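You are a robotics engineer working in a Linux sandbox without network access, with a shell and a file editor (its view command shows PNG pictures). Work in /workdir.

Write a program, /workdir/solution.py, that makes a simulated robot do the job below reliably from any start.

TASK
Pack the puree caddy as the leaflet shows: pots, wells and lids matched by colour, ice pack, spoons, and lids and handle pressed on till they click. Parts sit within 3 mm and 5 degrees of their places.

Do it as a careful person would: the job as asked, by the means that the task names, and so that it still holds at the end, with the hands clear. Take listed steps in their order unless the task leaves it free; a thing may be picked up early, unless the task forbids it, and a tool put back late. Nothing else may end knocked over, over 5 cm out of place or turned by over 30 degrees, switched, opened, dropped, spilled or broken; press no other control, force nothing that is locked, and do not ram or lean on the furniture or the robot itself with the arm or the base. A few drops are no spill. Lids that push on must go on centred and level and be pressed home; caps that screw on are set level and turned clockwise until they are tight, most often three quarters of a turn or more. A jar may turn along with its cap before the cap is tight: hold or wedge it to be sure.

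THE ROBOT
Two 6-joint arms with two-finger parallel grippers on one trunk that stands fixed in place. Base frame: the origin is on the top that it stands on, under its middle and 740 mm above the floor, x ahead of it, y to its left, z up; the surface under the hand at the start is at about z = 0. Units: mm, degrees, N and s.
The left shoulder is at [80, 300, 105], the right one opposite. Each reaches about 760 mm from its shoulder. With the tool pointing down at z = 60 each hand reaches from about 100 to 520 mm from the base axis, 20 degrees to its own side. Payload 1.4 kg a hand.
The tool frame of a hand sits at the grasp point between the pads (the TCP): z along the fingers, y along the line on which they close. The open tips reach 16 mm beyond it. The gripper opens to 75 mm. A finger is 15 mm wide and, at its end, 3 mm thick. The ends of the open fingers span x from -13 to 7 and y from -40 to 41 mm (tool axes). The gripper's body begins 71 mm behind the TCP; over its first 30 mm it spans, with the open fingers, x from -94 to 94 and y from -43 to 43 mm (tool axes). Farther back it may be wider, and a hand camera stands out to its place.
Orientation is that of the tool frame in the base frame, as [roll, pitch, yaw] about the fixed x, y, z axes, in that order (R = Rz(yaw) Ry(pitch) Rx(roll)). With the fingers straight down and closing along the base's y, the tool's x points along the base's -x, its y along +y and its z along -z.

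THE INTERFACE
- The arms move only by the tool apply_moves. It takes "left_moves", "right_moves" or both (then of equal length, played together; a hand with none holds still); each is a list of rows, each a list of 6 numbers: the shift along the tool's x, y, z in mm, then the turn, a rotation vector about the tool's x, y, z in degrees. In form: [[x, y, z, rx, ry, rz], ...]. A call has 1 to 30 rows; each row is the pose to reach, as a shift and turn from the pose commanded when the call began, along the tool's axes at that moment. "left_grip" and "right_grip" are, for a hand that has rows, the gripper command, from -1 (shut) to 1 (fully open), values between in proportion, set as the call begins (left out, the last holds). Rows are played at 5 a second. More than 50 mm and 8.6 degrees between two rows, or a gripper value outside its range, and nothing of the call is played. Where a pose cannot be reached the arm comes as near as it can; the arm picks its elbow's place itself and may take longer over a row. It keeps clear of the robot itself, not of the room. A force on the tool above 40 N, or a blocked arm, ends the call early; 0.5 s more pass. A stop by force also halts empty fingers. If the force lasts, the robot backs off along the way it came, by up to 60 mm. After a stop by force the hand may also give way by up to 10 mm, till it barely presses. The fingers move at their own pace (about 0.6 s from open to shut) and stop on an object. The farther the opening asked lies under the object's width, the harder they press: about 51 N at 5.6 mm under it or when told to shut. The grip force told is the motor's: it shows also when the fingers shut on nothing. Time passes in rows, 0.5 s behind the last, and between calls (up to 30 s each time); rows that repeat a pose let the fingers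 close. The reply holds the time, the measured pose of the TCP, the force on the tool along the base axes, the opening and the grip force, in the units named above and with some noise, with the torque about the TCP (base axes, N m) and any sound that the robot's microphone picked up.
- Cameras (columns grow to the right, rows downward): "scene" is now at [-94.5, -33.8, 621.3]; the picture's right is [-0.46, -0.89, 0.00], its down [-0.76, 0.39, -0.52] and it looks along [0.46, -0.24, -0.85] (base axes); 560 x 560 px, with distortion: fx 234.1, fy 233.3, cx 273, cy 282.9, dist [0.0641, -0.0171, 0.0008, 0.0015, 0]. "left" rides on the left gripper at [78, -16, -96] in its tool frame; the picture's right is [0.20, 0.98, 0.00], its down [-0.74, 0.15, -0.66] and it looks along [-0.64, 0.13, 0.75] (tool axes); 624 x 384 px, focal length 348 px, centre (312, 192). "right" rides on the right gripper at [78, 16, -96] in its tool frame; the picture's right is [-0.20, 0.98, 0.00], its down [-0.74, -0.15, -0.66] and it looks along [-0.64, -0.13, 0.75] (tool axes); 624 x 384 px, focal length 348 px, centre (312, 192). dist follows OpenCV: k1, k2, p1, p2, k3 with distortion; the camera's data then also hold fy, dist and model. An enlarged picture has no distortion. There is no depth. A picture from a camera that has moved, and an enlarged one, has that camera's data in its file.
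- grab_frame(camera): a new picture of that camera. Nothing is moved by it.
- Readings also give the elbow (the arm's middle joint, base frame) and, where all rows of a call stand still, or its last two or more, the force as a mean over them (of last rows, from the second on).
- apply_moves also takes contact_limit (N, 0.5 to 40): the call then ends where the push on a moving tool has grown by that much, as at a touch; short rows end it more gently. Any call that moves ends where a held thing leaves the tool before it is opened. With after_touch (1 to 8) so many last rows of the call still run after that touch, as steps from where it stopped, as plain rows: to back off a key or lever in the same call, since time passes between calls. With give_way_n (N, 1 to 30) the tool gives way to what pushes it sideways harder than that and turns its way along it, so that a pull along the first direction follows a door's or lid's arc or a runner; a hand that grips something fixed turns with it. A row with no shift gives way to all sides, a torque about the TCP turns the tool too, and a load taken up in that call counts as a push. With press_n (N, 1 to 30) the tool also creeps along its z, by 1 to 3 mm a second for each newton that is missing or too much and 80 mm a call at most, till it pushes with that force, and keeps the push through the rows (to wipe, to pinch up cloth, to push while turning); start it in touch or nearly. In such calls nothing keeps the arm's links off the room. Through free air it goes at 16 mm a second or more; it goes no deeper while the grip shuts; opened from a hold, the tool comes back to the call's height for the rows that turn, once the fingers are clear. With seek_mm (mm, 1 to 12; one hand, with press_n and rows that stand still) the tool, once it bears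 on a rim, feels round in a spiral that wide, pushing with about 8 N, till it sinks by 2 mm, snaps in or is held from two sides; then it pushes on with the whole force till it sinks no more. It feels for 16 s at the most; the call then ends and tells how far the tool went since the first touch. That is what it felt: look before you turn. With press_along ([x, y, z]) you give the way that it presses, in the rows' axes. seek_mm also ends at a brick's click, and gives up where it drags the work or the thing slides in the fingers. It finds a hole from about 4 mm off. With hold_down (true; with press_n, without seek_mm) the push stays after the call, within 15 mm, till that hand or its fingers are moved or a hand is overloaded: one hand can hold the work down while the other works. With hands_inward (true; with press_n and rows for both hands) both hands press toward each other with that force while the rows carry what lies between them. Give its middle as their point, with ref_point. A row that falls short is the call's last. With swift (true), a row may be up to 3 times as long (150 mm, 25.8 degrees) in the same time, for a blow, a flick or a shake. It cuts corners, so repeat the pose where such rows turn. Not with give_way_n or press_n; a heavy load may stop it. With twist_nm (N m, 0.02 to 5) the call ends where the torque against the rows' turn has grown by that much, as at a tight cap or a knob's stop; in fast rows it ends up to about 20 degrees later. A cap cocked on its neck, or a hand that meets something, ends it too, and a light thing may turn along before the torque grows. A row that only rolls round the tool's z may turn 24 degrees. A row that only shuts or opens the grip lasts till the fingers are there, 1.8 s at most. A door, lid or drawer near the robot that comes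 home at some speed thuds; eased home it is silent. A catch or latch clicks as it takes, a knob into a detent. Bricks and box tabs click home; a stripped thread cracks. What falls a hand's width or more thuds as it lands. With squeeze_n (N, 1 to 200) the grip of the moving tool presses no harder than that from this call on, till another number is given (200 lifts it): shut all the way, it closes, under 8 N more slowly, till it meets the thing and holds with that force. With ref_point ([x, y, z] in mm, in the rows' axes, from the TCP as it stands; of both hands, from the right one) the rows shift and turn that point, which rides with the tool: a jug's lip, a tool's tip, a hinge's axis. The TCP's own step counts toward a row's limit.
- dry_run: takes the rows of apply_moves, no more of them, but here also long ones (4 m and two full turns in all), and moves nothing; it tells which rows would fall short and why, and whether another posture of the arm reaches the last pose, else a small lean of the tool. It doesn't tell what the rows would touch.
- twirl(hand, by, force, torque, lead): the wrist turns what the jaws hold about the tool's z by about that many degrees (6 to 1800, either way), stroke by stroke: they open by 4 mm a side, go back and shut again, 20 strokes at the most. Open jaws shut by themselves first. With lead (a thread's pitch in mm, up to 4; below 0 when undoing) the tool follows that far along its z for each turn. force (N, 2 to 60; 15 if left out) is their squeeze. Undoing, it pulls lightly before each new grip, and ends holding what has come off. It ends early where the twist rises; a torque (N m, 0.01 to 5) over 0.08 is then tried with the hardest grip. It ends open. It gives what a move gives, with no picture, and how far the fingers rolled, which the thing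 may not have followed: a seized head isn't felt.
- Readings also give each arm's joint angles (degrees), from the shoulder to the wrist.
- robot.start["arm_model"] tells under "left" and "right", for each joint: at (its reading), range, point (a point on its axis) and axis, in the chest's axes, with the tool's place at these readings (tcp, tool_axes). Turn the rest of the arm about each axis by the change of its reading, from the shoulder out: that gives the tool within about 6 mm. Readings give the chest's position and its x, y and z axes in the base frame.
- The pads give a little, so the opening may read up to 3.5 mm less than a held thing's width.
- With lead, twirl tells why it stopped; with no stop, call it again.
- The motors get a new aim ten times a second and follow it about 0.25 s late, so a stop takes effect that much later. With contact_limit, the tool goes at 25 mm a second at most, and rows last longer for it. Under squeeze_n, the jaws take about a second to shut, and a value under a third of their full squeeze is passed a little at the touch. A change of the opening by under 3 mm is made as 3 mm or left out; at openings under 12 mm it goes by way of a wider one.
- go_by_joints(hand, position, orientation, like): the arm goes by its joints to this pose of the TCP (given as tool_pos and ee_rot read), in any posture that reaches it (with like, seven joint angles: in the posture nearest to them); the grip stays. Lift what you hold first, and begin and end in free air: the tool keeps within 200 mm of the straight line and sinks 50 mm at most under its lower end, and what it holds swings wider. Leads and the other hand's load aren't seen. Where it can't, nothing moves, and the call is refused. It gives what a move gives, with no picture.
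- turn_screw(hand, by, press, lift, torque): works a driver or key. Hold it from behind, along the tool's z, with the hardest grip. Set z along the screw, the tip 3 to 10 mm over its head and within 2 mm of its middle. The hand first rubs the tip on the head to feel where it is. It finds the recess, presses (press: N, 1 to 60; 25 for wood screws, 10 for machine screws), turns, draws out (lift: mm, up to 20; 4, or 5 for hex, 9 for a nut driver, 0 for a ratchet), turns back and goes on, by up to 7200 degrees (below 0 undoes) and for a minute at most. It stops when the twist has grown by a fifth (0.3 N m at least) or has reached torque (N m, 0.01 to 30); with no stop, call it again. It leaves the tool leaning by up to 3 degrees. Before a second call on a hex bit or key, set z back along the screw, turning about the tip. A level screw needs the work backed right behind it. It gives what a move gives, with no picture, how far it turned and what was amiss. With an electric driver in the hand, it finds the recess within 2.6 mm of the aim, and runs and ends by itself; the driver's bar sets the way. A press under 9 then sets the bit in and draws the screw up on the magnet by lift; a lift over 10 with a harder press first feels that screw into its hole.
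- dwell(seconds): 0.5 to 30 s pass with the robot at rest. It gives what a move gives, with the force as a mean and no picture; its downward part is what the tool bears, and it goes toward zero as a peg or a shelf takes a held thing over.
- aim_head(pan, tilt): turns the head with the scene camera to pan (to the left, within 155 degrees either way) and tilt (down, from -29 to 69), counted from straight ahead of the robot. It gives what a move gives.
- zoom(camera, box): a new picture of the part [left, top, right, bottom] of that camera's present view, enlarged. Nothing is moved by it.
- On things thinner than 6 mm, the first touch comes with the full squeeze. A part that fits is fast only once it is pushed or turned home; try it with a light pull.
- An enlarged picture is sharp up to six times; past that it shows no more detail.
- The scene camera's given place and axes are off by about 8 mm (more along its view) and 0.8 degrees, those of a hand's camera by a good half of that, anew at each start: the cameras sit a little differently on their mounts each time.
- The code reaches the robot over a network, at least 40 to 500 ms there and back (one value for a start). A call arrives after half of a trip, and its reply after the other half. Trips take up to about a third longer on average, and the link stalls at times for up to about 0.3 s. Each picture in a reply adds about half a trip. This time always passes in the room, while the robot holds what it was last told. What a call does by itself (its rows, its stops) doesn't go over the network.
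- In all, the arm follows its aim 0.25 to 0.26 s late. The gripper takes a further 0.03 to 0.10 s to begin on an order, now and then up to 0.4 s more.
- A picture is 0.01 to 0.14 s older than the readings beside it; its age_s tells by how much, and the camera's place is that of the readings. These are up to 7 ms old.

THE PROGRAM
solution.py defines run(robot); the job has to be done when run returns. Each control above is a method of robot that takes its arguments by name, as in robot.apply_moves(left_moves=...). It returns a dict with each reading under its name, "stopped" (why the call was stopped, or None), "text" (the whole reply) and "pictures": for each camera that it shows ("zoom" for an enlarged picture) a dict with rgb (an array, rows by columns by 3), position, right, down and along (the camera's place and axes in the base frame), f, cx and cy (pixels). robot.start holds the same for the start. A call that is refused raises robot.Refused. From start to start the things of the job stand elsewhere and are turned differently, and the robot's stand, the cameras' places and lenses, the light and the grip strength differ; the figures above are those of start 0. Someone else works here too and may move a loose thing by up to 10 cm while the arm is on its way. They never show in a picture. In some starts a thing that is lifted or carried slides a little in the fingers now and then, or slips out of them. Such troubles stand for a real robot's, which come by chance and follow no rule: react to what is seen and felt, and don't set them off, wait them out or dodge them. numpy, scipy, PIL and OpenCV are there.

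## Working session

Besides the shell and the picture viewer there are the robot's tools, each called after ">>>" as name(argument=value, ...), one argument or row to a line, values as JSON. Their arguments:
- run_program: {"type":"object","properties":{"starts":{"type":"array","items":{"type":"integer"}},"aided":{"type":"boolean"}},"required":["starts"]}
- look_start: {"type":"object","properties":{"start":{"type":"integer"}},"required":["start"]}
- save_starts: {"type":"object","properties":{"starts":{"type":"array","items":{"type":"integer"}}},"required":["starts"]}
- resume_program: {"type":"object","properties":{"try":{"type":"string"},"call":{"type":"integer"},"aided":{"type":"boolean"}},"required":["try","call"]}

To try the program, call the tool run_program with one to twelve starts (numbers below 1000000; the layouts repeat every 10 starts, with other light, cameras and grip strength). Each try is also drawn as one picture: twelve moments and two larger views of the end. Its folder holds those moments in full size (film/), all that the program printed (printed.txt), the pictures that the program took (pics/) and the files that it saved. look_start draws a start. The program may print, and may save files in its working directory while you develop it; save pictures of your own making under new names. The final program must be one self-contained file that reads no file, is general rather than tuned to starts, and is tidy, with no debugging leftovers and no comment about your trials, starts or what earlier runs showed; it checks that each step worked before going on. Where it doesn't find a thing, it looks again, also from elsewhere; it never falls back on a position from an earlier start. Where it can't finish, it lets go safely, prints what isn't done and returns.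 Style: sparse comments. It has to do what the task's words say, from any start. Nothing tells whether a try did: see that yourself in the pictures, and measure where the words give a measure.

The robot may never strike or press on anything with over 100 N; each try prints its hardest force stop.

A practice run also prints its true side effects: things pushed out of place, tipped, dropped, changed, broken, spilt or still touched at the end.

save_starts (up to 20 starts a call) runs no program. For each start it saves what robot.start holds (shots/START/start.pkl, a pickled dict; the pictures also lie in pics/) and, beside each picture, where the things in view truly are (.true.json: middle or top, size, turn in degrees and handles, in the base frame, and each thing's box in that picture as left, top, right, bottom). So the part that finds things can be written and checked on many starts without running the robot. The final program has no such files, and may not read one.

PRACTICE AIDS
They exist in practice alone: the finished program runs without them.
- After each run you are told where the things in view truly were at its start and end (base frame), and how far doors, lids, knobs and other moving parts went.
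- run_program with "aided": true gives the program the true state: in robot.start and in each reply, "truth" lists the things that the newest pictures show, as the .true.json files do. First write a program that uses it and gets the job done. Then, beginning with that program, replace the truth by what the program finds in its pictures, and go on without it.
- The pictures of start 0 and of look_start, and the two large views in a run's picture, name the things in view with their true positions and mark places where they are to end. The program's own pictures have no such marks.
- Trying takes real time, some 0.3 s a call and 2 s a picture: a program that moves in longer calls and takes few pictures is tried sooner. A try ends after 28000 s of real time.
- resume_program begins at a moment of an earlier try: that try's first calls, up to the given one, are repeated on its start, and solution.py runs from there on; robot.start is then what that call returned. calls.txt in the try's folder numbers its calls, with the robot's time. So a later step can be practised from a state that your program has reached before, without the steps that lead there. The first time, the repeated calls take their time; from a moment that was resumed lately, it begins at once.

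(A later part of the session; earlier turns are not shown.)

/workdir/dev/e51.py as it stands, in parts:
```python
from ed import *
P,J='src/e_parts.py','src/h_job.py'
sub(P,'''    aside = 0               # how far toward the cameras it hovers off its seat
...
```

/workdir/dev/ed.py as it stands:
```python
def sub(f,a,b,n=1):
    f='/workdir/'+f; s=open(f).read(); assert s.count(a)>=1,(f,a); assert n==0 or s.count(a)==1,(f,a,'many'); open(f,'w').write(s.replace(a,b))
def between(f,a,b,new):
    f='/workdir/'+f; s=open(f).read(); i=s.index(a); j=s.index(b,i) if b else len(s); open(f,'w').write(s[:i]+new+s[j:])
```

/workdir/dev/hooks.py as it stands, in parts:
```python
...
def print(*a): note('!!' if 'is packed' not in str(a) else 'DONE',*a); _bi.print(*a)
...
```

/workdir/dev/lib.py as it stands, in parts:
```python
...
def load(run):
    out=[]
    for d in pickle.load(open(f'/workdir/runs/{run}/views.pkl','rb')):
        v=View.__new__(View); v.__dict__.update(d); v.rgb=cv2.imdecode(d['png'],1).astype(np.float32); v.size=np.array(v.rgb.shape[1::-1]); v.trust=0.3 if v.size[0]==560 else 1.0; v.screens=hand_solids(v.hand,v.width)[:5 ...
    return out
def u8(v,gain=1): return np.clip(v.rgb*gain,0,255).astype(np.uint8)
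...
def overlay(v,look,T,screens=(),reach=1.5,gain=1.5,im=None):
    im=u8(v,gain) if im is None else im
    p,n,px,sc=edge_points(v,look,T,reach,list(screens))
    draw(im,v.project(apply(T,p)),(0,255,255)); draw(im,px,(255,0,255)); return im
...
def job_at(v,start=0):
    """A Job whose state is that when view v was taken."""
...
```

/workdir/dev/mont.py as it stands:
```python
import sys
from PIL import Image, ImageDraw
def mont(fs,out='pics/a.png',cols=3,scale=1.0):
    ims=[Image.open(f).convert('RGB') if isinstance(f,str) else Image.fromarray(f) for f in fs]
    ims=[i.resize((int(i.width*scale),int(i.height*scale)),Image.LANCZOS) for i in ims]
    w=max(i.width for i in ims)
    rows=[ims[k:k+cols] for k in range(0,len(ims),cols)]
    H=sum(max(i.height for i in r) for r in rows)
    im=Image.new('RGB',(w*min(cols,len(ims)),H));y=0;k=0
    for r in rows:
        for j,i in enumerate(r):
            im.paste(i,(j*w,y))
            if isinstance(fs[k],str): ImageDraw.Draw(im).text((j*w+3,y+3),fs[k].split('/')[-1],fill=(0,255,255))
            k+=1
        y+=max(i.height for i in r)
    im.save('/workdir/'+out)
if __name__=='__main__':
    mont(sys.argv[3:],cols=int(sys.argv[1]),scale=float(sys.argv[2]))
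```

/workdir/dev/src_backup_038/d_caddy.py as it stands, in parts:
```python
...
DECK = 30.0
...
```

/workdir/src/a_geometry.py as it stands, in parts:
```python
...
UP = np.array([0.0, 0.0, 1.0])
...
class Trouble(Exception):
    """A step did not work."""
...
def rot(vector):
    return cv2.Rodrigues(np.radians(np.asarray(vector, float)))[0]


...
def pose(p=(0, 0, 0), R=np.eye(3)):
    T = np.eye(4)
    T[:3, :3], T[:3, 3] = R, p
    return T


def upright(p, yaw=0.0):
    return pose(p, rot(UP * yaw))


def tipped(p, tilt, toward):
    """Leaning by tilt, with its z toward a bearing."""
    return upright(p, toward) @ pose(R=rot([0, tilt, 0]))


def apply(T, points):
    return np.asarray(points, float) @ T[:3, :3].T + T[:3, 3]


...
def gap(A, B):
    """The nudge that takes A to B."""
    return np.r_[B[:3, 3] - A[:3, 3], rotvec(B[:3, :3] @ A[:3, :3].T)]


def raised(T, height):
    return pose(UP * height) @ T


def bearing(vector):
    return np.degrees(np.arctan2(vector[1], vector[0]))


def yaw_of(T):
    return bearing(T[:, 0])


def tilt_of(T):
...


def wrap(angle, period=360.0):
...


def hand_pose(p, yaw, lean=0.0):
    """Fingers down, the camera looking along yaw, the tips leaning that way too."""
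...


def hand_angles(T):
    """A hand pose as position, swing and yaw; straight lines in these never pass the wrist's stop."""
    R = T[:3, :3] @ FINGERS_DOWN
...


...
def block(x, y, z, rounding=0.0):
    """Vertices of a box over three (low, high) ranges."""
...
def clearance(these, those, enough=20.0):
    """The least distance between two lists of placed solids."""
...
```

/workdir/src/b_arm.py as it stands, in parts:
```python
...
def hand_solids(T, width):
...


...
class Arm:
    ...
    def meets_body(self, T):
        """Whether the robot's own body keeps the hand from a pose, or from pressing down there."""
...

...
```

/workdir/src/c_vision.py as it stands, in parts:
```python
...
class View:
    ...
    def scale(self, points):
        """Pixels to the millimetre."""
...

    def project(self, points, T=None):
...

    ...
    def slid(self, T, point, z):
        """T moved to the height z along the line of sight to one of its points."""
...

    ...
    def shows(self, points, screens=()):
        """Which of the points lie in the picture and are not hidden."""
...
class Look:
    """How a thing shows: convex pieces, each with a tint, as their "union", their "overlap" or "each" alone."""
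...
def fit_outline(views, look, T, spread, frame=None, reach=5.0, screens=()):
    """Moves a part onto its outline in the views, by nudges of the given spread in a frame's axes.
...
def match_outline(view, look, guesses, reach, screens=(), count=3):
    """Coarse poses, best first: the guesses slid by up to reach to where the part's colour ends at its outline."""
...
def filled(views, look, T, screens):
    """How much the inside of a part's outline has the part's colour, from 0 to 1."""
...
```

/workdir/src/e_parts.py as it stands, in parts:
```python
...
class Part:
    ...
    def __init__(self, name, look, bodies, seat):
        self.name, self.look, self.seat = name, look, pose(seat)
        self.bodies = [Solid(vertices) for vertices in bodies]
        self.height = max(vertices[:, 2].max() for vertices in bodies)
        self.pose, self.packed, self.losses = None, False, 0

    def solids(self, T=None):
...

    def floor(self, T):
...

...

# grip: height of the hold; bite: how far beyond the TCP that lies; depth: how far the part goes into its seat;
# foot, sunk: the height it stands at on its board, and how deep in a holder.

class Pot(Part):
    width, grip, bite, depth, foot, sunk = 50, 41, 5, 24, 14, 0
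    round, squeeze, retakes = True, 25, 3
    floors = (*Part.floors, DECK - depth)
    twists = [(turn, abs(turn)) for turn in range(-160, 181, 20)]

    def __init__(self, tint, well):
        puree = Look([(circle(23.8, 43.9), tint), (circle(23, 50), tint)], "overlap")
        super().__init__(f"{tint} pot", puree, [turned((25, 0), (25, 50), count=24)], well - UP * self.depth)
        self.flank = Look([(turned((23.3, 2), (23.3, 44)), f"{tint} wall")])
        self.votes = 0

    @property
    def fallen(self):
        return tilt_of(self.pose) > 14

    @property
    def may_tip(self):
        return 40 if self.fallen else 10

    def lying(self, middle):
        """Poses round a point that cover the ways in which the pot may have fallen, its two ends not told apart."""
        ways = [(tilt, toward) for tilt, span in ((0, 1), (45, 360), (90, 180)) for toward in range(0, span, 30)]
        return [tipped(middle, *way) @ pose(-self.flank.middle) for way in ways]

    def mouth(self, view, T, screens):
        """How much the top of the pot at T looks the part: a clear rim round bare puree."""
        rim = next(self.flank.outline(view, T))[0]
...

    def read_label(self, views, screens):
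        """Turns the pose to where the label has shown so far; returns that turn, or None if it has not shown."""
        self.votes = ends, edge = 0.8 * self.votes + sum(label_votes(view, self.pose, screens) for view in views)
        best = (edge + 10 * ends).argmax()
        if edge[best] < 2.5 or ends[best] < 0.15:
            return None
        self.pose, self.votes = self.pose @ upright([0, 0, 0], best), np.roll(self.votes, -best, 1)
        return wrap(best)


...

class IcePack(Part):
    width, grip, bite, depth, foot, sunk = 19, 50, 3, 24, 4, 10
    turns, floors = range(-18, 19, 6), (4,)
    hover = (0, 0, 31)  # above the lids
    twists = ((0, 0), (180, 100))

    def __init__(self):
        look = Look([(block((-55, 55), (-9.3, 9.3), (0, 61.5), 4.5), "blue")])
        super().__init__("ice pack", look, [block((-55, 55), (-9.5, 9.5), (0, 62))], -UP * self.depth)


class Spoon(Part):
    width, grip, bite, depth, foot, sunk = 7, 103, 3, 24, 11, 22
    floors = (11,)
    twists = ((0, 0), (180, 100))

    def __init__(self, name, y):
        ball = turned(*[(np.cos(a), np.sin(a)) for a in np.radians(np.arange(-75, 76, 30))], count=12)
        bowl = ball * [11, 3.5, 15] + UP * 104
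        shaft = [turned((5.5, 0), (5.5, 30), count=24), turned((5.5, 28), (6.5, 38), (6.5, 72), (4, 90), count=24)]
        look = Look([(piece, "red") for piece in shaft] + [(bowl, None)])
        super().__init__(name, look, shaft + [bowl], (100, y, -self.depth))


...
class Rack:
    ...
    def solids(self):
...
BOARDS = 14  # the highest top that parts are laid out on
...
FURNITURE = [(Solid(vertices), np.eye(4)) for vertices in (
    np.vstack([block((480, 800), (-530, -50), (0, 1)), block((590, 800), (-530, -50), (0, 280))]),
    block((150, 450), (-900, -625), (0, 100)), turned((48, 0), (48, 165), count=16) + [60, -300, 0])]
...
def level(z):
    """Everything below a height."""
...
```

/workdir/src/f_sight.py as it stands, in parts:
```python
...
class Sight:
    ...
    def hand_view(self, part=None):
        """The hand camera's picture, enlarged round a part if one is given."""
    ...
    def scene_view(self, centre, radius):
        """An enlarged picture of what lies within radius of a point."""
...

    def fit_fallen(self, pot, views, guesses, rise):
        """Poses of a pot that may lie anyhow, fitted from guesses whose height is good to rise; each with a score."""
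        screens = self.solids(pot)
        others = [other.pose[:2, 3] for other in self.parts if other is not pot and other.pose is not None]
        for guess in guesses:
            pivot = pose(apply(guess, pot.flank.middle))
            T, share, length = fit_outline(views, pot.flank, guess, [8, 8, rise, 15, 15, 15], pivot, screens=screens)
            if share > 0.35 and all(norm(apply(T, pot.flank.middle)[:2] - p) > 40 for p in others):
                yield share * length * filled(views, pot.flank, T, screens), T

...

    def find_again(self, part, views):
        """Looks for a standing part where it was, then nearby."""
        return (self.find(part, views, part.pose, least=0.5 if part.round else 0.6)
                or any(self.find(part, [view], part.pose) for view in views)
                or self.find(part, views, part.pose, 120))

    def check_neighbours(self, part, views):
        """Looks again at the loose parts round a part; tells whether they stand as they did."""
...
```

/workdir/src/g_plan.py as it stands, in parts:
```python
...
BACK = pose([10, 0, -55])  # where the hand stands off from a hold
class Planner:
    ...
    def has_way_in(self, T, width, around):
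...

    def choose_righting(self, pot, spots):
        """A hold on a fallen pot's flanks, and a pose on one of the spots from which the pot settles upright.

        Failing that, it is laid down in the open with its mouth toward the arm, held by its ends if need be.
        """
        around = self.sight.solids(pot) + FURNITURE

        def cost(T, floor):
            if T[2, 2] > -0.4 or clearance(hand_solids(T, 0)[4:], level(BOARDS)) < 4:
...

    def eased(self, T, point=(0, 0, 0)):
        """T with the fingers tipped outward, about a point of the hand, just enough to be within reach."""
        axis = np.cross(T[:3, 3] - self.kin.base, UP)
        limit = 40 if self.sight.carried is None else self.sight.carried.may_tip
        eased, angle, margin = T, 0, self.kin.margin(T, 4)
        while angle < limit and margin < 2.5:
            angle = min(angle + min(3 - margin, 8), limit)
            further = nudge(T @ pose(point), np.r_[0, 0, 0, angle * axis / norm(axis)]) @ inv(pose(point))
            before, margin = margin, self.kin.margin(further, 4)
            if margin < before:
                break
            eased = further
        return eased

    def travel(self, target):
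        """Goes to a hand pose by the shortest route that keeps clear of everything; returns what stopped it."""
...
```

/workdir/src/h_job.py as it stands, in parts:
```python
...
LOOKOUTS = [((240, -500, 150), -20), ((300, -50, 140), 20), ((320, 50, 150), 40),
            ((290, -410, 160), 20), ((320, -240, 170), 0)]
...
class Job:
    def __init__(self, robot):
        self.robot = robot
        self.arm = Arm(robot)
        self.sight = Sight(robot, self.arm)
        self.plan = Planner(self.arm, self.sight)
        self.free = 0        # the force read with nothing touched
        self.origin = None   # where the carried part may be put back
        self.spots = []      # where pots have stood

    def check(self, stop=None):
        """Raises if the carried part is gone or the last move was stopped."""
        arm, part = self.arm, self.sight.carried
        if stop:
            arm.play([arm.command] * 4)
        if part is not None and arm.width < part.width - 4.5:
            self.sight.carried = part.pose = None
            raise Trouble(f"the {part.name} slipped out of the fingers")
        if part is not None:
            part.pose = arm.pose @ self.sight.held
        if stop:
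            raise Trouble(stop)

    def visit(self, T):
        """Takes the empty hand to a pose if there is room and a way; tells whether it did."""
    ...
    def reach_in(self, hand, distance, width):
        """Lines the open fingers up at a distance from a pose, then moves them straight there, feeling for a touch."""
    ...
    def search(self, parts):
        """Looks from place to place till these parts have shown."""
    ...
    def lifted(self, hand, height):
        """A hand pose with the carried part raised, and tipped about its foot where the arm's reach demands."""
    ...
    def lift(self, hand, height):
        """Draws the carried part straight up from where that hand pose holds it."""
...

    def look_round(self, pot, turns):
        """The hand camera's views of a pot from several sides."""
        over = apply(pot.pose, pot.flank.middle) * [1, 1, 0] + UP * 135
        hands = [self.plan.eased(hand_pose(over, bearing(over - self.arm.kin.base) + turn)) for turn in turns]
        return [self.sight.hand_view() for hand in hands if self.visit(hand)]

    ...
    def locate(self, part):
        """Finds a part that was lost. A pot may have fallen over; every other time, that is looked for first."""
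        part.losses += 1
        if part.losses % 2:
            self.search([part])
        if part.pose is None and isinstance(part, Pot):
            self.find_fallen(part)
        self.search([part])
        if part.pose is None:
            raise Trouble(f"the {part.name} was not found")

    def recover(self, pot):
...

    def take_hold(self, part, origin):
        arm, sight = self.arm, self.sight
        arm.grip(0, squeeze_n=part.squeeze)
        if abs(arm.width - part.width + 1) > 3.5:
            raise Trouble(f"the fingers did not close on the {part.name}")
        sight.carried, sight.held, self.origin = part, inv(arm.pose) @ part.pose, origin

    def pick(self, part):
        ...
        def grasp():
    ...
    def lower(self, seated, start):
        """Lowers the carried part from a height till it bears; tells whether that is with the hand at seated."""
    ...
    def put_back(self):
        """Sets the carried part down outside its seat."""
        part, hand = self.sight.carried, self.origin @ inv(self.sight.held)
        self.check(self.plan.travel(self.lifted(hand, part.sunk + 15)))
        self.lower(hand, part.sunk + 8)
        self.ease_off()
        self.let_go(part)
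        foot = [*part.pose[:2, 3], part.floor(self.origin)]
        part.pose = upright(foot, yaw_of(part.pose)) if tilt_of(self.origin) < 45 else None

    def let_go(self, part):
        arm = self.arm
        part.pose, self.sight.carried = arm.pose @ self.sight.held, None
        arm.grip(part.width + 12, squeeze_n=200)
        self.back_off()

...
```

View /workdir/runs/047_start618/film.png

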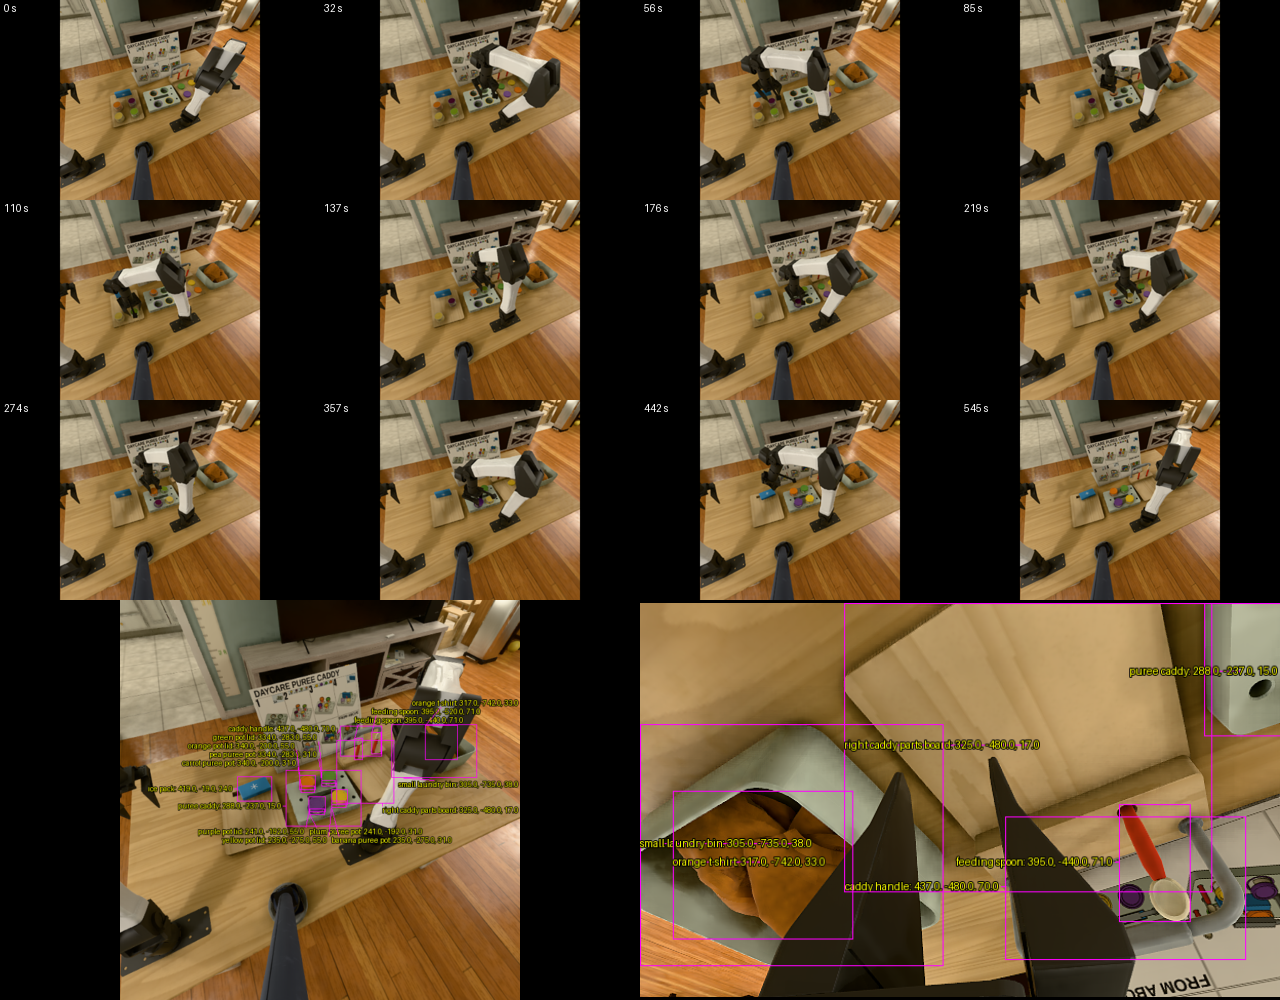

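```bash
cd /workdir/dev && python3 - <<'E'
from lib import *
ims=[]
def crop(v,p,R=85,n=300):
    c=v.project(p); q=v.scale(np.array(p))*R
    return cv2.warpAffine(u8(v,1.1),np.array([[n/2/q,0,n/2-c[0]*n/2/q],[0,n/2/q,n/2-c[1]*n/2/q]]),(n,n),flags=cv2.INTER_CUBIC)
vs=load('047_start618')
for v in vs:
    if v.part=='ice pack' and v.t<462:
        T=v.poses['ice pack']
        p=apply(T,[0,0,31]) if T is not None else np.array([435,-20,24.])
        if v.shows(p[None]).any(): ims.append(crop(v,p))
vs=load('046_start610')
for v in vs:
    if v.part in('ice pack','far spoon','handle') and v.tag in('caddy_views','track_caddy') and len(ims)<16:
        ims.append(crop(v,apply(v.poses['ice pack'],[0,0,31])))
mont(ims[:16],cols=4)
E
```

```text
(no output)
```

View /workdir/pics/a.png

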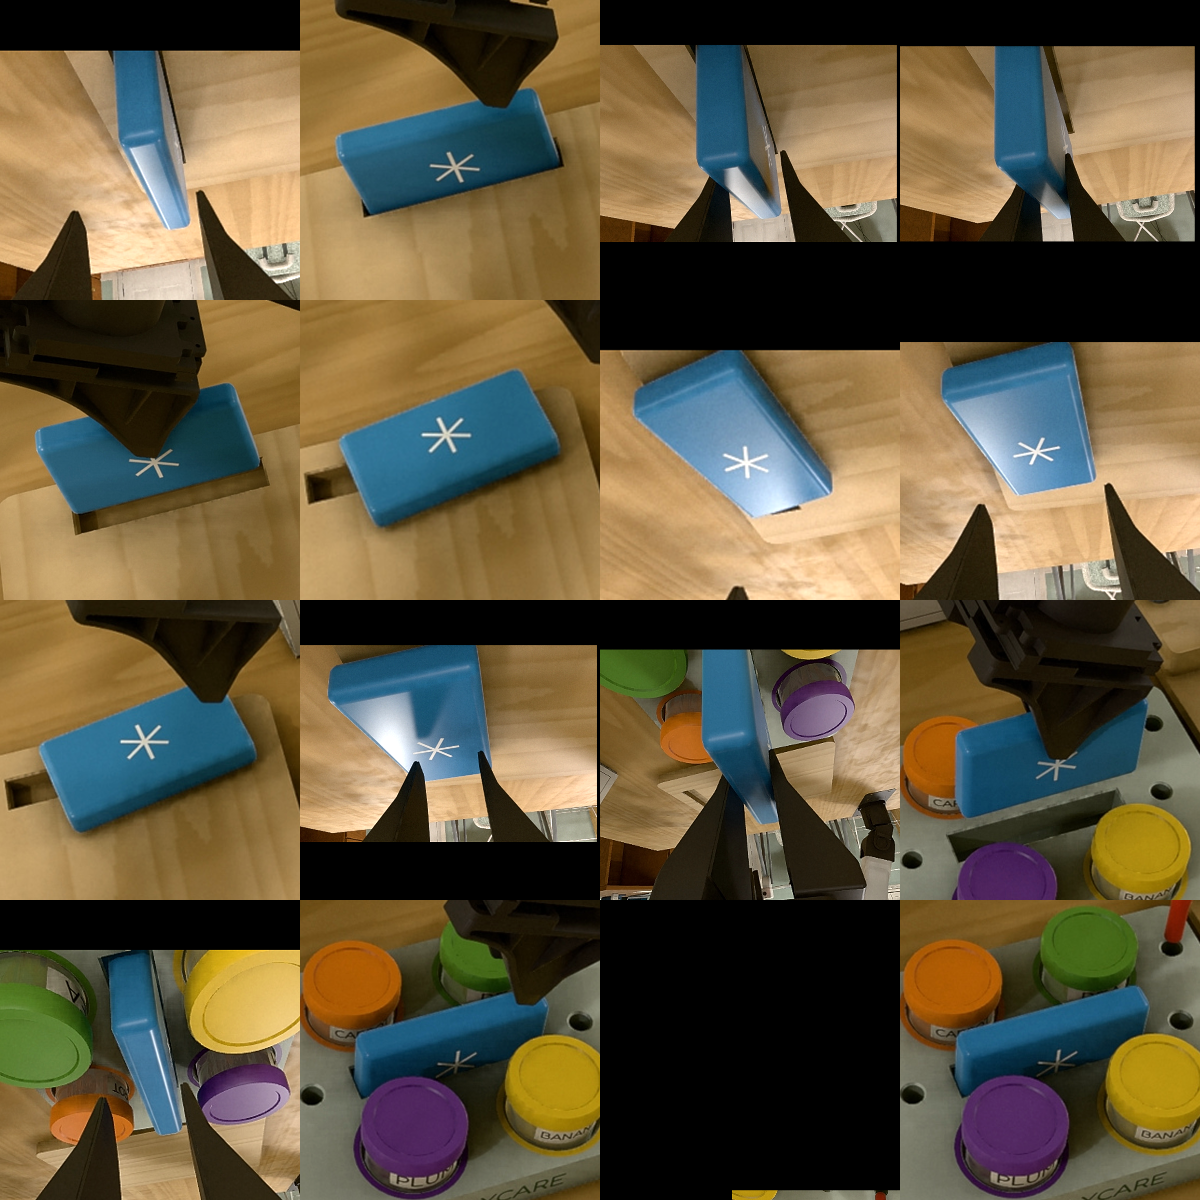

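```bash
cd /workdir/dev && cp -r ../src ../src_before_ice && sed -n 1,58p ../src/a_geometry.py && PYTHONPATH=. python3 - <<'E'
from ed import *
f='src/e_parts.py'
sub(f,"""        self.pose, self.packed, self.losses = None, False, 0
""","""        self.pose = self.last_held = None
        self.packed, self.losses = False, 0
""")
sub(f,"""# grip: height of the hold;""","""class Rightable(Part):
    \"\"\"A part that can be stood up again if it has fallen over. Its flank is how it shows however it lies.\"\"\"

    @property
    def fallen(self):
        return tilt_of(self.pose) > 14

    def resting(self, T):
        \"\"\"The pose with the part turned as T and its middle over T's origin, which it just reaches down to.\"\"\"
        centred = T @ pose(-self.flank.middle)
        return raised(centred, T[2, 3] - self.floor(centred))

    def flipped(self, T, axis):
        return T @ pose(self.flank.middle, rot(180 * np.array(axis))) @ pose(-self.flank.middle)


# grip: height of the hold;""")
sub(f,"class Pot(Part):","class Pot(Rightable):")
sub(f,"""    @property
    def fallen(self):
        return tilt_of(self.pose) > 14

    @property
    def may_tip(self):
        return 40 if self.fallen else 10
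""","""    @property
    def may_tip(self):
        return 40 if self.fallen else 10

    @property
    def ground(self):
        return apply(self.pose, UP * self.grip)[2] - 21
""")
sub(f,"""    def read_label(self, views, screens):""","""    def way_up(self, views, T, screens):
        \"\"\"T or the pose end for end, whichever has its mouth where one shows; None if neither has.\"\"\"
        ends, self.votes = [T, self.flipped(T, (1, 0, 0))], 0
        mouths = [sum(self.mouth(view, end, screens) for view in views) for end in ends]
        T = ends[np.argmax(mouths)]
        return tipped(T[:3, 3], tilt_of(T), bearing(T[:, 2])) if max(mouths) > 0.25 else None

    def rightings(self, spots, base):
        \"\"\"Holds on the fallen pot, and poses to let go of it in, each with a cost.

        It is set on its foot or, failing that, laid down with its mouth toward the arm, held by its ends if need be.
        \"\"\"
        flanks = [(down / 10, self.grasp(self.pose @ pose(-UP * down), yaw_of(self.pose) + turn, lean))
                  for down, turn, lean in itertools.product((0, 9, 18, 27), (0, 180), range(-55, 56, 5))]
        side = self.pose @ pose(UP * self.height / 2, rot([0, -90, 0]))
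        ends = [(abs(lean) / 10, side @ hand_pose(UP * 20, turn, lean))
                for turn, lean in itertools.product((90, -90), range(-30, 31, 10))]
        ways = list(itertools.product(spots, range(0, 360, 20)))
        yield flanks, [((tilt / 7) ** 2, self.resting(tipped(spot, tilt, toward)))
                       for tilt in (0, 8, 16, 24) for spot, toward in ways]
        yield flanks + ends, [((wrap(toward - bearing(base - spot)) / 30) ** 2, self.resting(tipped(spot, 90, toward)))
                              for spot, toward in ways if spot[2] < DECK - 5]

    def read_label(self, views, screens):""")
between(f,"class IcePack(Part):","class Spoon(Part):",'''class IcePack(Rightable):
    grip, bite, depth, foot, sunk = 50, 3, 24, 4, 10
    turns, floors = range(-18, 19, 6), (4, 14)
    hover = (0, 0, 31)  # above the lids
    twists = ((0, 0), (180, 100))

    def __init__(self):
        self.flank = Look([(block((-55, 55), (-9.3, 9.3), (0, 61.5), 4.5), "blue")])
        super().__init__("ice pack", self.flank, [block((-55, 55), (-9.5, 9.5), (0, 62))], -UP * self.depth)

    @property
    def flat(self):
        return self.pose is not None and abs(self.pose[2, 1]) > 0.7

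    @property
    def width(self):
        return 62 if self.flat else 19

    @property
    def ground(self):
        return self.floor(self.pose) - 4

    def lying(self, middle):
        """Poses round a point with the pack upright, flat or on an end."""
        return [upright(middle, yaw) @ pose([0, 0, 0], rot(turn)) @ pose(-self.flank.middle)
                for turn in ([0, 0, 0], [90, 0, 0], [0, 90, 0]) for yaw in range(0, 180, 15)]

    def way_up(self, views, T, screens):
        """Of the four poses that look like T, the one least turned from how the pack was last held."""
        before = np.eye(4) if self.last_held is None else self.last_held
        return min([T] + [self.flipped(T, axis) for axis in np.eye(3)], key=lambda A: norm(gap(before, A)[3:]))

    def rightings(self, spots, base):
        """As for a pot. A pack that lies flat is first stood on an end, so that the fingers can get at its faces."""
        across = bearing(self.pose[:, 2 if self.flat else 1])
        holds = [(0, self.grasp(self.pose @ pose([x, 0, z - self.grip]), across + turn, lean))
                 for x, z in itertools.product((-38, 38), (31,) if self.flat else (40,))
                 for turn, lean in itertools.product((90, -90), range(-60, 61, 5))]
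        yield holds, [(0, self.resting(upright(spot, yaw) @ pose([0, 0, 0], rot([0, tilt, 0]))))
                      for tilt in ((90, -90) if self.flat else (0,)) for yaw in range(0, 360, 15)
                      for spot in spots if spot[2] < DECK - 5]


''')
f='src/f_sight.py'
between(f,"    def fit_fallen(","    def find_again(",'''    def fit_fallen(self, part, views, guesses, rise):
        """Poses of a part that may lie anyhow, fitted from guesses whose height is good to rise; each with a score."""
        screens, flank = self.solids(part), part.flank
        others = [other.pose[:2, 3] for other in self.parts if other is not part and other.pose is not None]
        for guess in guesses:
            pivot = pose(apply(guess, flank.middle))
            T, share, length = fit_outline(views, flank, guess, [8, 8, rise, 15, 15, 15], pivot, screens=screens)
            mistaken = part.round and any(norm(apply(T, flank.middle)[:2] - p) < 40 for p in others)
            if share > 0.35 and not mistaken:
                yield share * length * filled(views, flank, T, screens), T

    def spot_fallen(self, part):
        """The head camera's three best guesses at where a fallen part lies, each with its view."""
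        found, middle = [], part.flank.middle
        for place in itertools.product((170, 370), (50, -150, -350), [35]):
            view = self.scene_view(np.array(place), 190)
            guesses = match_outline(view, part.flank, part.lying(place), 125, self.solids(part), 4)
            found += [(score, view, T) for score, T in self.fit_fallen(part, [view], guesses, 4)]
        best = []
        for _, view, T in sorted(found, key=lambda item: -item[0]):
            if all(norm(apply(T, middle) - apply(other, middle)) > 30 for _, other in best):
                best.append((view, T))
        return best[:3]

    def measure_fallen(self, part, views):
        """The pose of a fallen part that the first view has shown; None if the others do not bear it out."""
        middle = pose(apply(part.pose, part.flank.middle))
        guesses = [T for z in range(14, 71, 14) for T in part.lying(views[0].slid(middle, [0, 0, 0], z)[:3, 3])]
        score, T = max(self.fit_fallen(part, views, guesses, 8), key=lambda item: item[0], default=(0, None))
        return part.way_up(views, T, self.solids(part)) if score > 30 else None

''')
f='src/g_plan.py'
between(f,"    def choose_righting(","    def eased(",'''    def choose_righting(self, part, spots):
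        """The easiest hold on a fallen part, and the pose on one of the spots to let go of it in."""
        around = self.sight.solids(part) + FURNITURE

        def cost(T, floor, held):
            if T[2, 2] > -0.4 or clearance(hand_solids(T, 0)[4:], level(BOARDS) + part.solids(held), 5) < 4:
                return np.inf
            strain = self.strain(T, part.width + 14, around + level(floor))
            return strain if strain == np.inf else strain + self.strain(raised(T, 30), part.width, around, 6)

        for holds, rests in part.rightings(spots, self.kin.base):
            least, best = np.inf, None
            rests = [(extra, T) for extra, T in rests if clearance(part.solids(raised(T, 10)), around, 9) > 8]
            holds = [(extra + cost(hand, min(BOARDS, part.ground), part.pose), hand) for extra, hand in holds]
            for first, hand in sorted(holds, key=lambda item: item[0]):
                if first + 4 >= least or not self.has_way_in(hand, 75, around) or self.arm.meets_body(hand):
                    continue
                for extra, T in rests:
                    there = T @ inv(part.pose) @ hand
                    total = first + extra + ((hand_angles(there) - hand_angles(hand))[5] / 90) ** 2
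                    total += cost(there, part.floor(T), T) if total + 4 < least else np.inf
                    if total < least and not self.arm.meets_body(there):
                        least, best = total, (hand, T)
            if best is not None:
                return best
        raise Trouble(f"there is no room to stand the {part.name} up")

''')
f='src/h_job.py'
sub(f,"""        self.origin = None   # where the carried part may be put back
""","""        self.gripped = 0     # how wide the carried part is between the fingers
        self.origin = None   # where it may be put back
""")
sub(f,"arm.width < part.width - 4.5:","arm.width < self.gripped - 4.5:")
sub(f,"""            part.pose = arm.pose @ self.sight.held
        if stop:""","""            part.pose = part.last_held = arm.pose @ self.sight.held
        if stop:""")
between(f,"    def look_round(","    def take_hold(",'''    def look_round(self, part, turns):
        """The hand camera's views of a part from several sides."""
        over = apply(part.pose, part.flank.middle)
        over[2] = max(135, 2 * over[2] - part.floor(part.pose) + 45)
        hands = [self.plan.eased(hand_pose(over, bearing(over - self.arm.kin.base) + turn)) for turn in turns]
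        return [self.sight.hand_view() for hand in hands if self.visit(hand)]

    def examine(self, part, view):
        """Measures from close by how a part lies that the head camera has shown; tells whether it is there."""
        views = [view] + self.look_round(part, (-60, 0, 60))
        part.pose = self.sight.measure_fallen(part, views)
        if part.pose is not None:
            self.sight.check_neighbours(part, views)
        return part.pose is not None

    def find_fallen(self, part):
        for lookout in LOOKOUTS[:3]:
            self.visit(self.plan.eased(hand_pose(*lookout)))
            for view, part.pose in self.sight.spot_fallen(part):
                if self.examine(part, view):
                    return

    def stand_up(self, part):
        """Sets a fallen part on its foot, or down in a way from which that can be done next."""
        arm, sight, plan = self.arm, self.sight, self.plan
        try:
            hand, rest = plan.choose_righting(part, self.spots + list(apply(sight.caddy, [[-88, 0, 0], [88, 0, 0]])))
            self.check(plan.travel(plan.eased(hand @ BACK)))
            self.reach_in(hand, 35, part.width + 14)
            self.take_hold(part, rest)
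        except Trouble:
            part.pose = None
            raise
        self.lift(arm.pose, 30)
        self.put_back()
        self.examine(part, sight.scene_view(part.pose[:3, 3], 190))

    def locate(self, part):
        """Finds a part that was lost. A pot is looked for now standing first, now lying anyhow."""
        part.losses += 1
        if isinstance(part, Pot) and part.losses % 2:
            self.search([part])
        if part.pose is None and isinstance(part, Rightable):
            self.find_fallen(part)
        self.search([part])
        if part.pose is None:
            raise Trouble(f"the {part.name} was not found")

    def recover(self, part):
        """Finds a part that was lost, stands it up if it lies, and looks at it from all sides, as for a label."""
        sight, part.sunk = self.sight, 0
        for _ in range(5):
            if part.pose is None:
                self.locate(part)
            if part.fallen:
                self.stand_up(part)
                continue
            views = self.look_round(part, (-105, 105, 0)) + [sight.scene_view(part.pose[:3, 3], 200)]
            if sight.find_again(part, views):
                return
            part.pose = None
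        raise Trouble(f"the {part.name} would not stand")

''')
sub(f,"""        sight.carried, sight.held, self.origin = part, inv(arm.pose) @ part.pose, origin
""","""        sight.carried, sight.held = part, inv(arm.pose) @ part.pose
        self.gripped, self.origin = part.width, origin
""")
sub(f,"""            if part.pose is None:
                (self.recover if isinstance(part, Pot) else self.locate)(part)
""","""            if isinstance(part, Rightable) and (part.pose is None or part.fallen):
                self.recover(part)
            elif part.pose is None:
                self.locate(part)
""")
sub(f,"""        self.check(self.plan.travel(self.lifted(hand, part.sunk + 15)))
        self.lower(hand, part.sunk + 8)
""","""        self.check(self.plan.travel(self.lifted(hand, part.sunk + 18)))
        self.lower(hand, part.sunk + 11)
""")
sub(f,"""        foot = [*part.pose[:2, 3], part.floor(self.origin)]
        part.pose = upright(foot, yaw_of(part.pose)) if tilt_of(self.origin) < 45 else None
""","""        if tilt_of(self.origin) < 45:
            part.pose = upright([*part.pose[:2, 3], part.floor(self.origin)], yaw_of(part.pose))
""")
sub(f,"arm.grip(part.width + 12, squeeze_n=200)","arm.grip(self.gripped + 12, squeeze_n=200)")
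E
cat > t_ice.py <<'E'
from lib import *
import time
vs=load('047_start618')
k=[i for i,v in enumerate(vs) if 443<v.t<462]; print([(i,vs[i].tag,int(vs[i].t),vs[i].size[0]) for i in k])
v=vs[k[-1]]; j=job_at(v,8); s=j.sight; p=j.P['ice pack']; p.last_held=vs[k[0]-1].poses['ice pack']; p.pose=None; p.sunk=0
w=vs[k[0]]; w.screens=job_at(w,8).arm.solids(); t=time.time()
place=(370,50,35); g=match_outline(w,p.flank,p.lying(place),125,s.solids(p),4); f=sorted(s.fit_fallen(p,[w],g,4),key=lambda x:-x[0])
print(time.time()-t,[(round(a),apply(T,p.flank.middle).round(),round(tilt_of(T))) for a,T in f]); p.pose=f[0][1]
views=[w]+[vs[i] for i in k if vs[i].size[0]!=560]
p.pose=s.measure_fallen(p,views); print(time.time()-t,p.pose,apply(p.pose,p.flank.middle))
mont([overlay(x,p.look,p.pose,s.solids(p),1.5,1.1) for x in views],cols=2)
j.arm.meets_body=lambda T: False
sp=[np.array(x) for x in ([351,63,14],[257,-24,14],[341,-33,14],[265,70,14])]+list(apply(s.caddy, [[-88, 0, 0], [88, 0, 0]]))
for _ in range(2):
    hand,rest=j.plan.choose_righting(p,sp)
    print(time.time()-t,'hand',hand_angles(hand),'rest',apply(rest,p.flank.middle),tilt_of(rest),yaw_of(rest),'there',hand_angles(rest@inv(p.pose)@hand),'held',(inv(hand)@p.pose)[:3,3]); p.pose=rest
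E
python3 t_ice.py
```

```text
"""Packs the puree caddy with the right arm: pots, lids, ice pack, spoons, handle.

The arm and both cameras are first calibrated on the caddy's coloured rings. Each part is then
measured by fitting its outline to pictures: where it stands, in the fingers, and in its place.
Lengths are in mm and angles in degrees; poses are 4x4 matrices in a frame level with the table.
"""
import contextlib
import itertools

import cv2
import numpy as np
from numpy.linalg import inv, norm
from scipy.ndimage import gaussian_filter1d
from scipy.optimize import least_squares, nnls
from scipy.spatial import ConvexHull
from scipy.spatial.transform import Rotation

UP = np.array([0.0, 0.0, 1.0])
FINGERS_DOWN = np.diag([-1.0, 1.0, -1.0])


class Trouble(Exception):
    """A step did not work."""


# ---------------------------------------------------------------- geometry

def rot(vector):
    return cv2.Rodrigues(np.radians(np.asarray(vector, float)))[0]


def rotvec(R):
    return Rotation.from_matrix(R).as_rotvec(degrees=True)


def pose(p=(0, 0, 0), R=np.eye(3)):
    T = np.eye(4)
    T[:3, :3], T[:3, 3] = R, p
    return T


def upright(p, yaw=0.0):
    return pose(p, rot(UP * yaw))


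def tipped(p, tilt, toward):
    """Leaning by tilt, with its z toward a bearing."""
    return upright(p, toward) @ pose(R=rot([0, tilt, 0]))


def apply(T, points):
    return np.asarray(points, float) @ T[:3, :3].T + T[:3, 3]


def nudge(T, x):
    """T shifted by x[:3] and turned about its own origin by x[3:], both in the outer axes."""
    return pose(T[:3, 3] + x[:3], rot(x[3:]) @ T[:3, :3])

[(117, 'survey', 449, np.int64(560)), (118, 'survey', 449, np.int64(560)), (119, 'survey', 449, np.int64(560)), (120, 'survey', 449, np.int64(624)), (121, 'check_round', 453, np.int64(624)), (122, 'check_round', 453, np.int64(560)), (123, 'pick', 461, np.int64(624))]
1.0143568515777588 [(315, array([434., -21.,  29.]), 91), (236, array([427., -23.,  35.]), 7), (229, array([427., -22.,  35.]), 7), (116, array([429., -31.,  35.]), 92)]
8.682897806167603 [[  0.09   0.01  -1.   468.14]
 [ -1.     0.    -0.09 -18.53]
 [  0.     1.     0.01  23.27]
 [  0.     0.     0.     1.  ]] [437.52 -21.32  23.65]
10.0520179271698 hand [441.08 -63.16  32.03  -0.   -25.    95.2 ] rest [341. -33.  69.] 90.0 59.99999999999999 there [333.68 -29.18 111.01  -0.    64.82 150.69] held [-34.35 -31.    25.68]
11.474531412124634 hand [334.25 -44.68 107.     0.   -45.    60.  ] rest [257.   -24.    44.75] 0.0 150.0 there [224.09  -5.    58.24  -0.    45.   150.  ] held [-4.41  0.   58.15]
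```

View /workdir/pics/a.png

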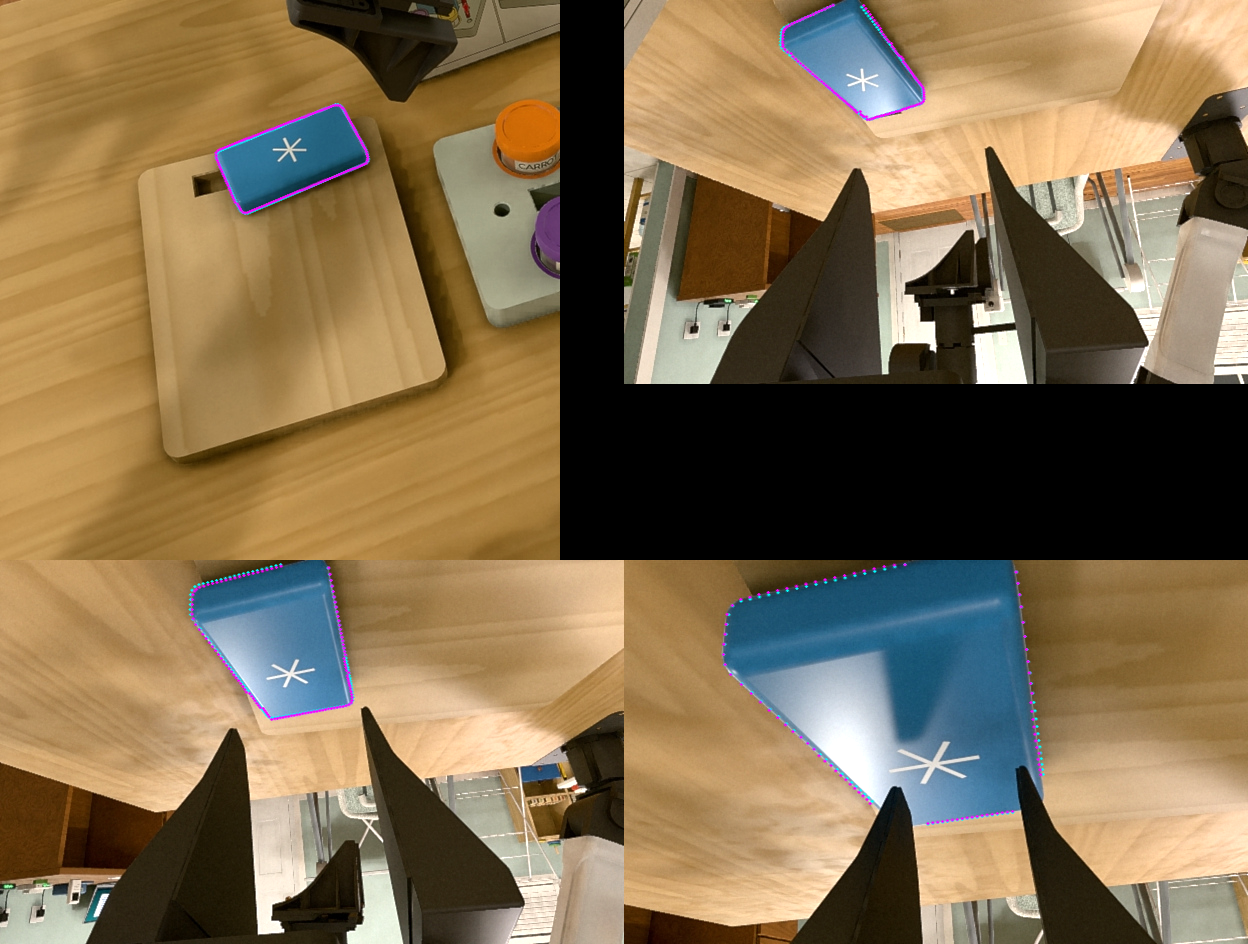

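```bash
cd /workdir; ls; wc -l src/*.py; ls dev; cat dev/main.py; cat dev/main_turn.py; cat dev/build.sh dev/final.sh
```

```text
__pycache__
dev
pics
runs
shots
solution.py
src
src_before_ice
start0
  162 src/a_geometry.py
  208 src/b_arm.py
  224 src/c_vision.py
   70 src/d_caddy.py
  239 src/e_parts.py
  255 src/f_sight.py
  140 src/g_plan.py
  401 src/h_job.py
   11 src/i_run.py
 1710 total
an1.py
an2.py
base0.py
build.sh
cols.py
d_caddy_rings.py
drop.py
drop2.py
e50.py
e51.py
ed.py
errfit.py
exp1.py
exp2.py
exp3.py
exp4.py
exp5.py
fallen.py
final.sh
final_040.py
geo.py
headtest.py
hooks.py
kin.py
lab1.py
lab2.py
lib.py
m506.png
m508.png
main.py
main_turn.py
mont.py
pnp.pkl
pnp.py
probe.py
probe2.py
resume.py
src_backup_038
st.py
sum.py
t.py
t2.py
t_close.py
t_ice.py
t_ice2.py
t_least.py
t_stop.py
t_way.py
t_way2.py
t_yaw.py
t_yaw2.py
t_yaw3.py
t_yaw4.py
t_yaw5.py
t_yaw6.py
t_yaw7.py
_run=run
def run(robot):
    try: _run(robot)
    except Exception: note('!!',_tb.format_exc())
    dump()
_errs={'carrot pot':40,'pea pot':7,'plum pot':160,'banana pot':-8}
_pick0=Job.pick
def _pick(j,part):
    e=_errs.pop(part.name,None)
    if e is None: return _pick0(j,part)
    if abs(e)<10: return _pick0(j,part)+e
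    part.twists=[(t,abs(wrap(t-e))) for t,_ in Pot.twists]
    try: return _pick0(j,part)
    finally: del part.twists
Job.pick=_pick
_work_pack=Job.pack
def _only(s,p):
    if isinstance(p,Pot): return _work_pack(s,p)
    raise Trouble('test ends')
Job.pack=_only
#!/bin/bash
cd /workdir; cat src/[a-y]_*.py dev/hooks.py "$@" > solution.py; python3 -m py_compile solution.py
#!/bin/bash
cd /workdir; python3 - <<'P'
import glob
open('solution.py','w').write('\n\n\n'.join(open(f).read().strip('\n') for f in sorted(glob.glob('src/[a-y]_*.py')))+'\n')
P
python3 -m py_compile solution.py
```

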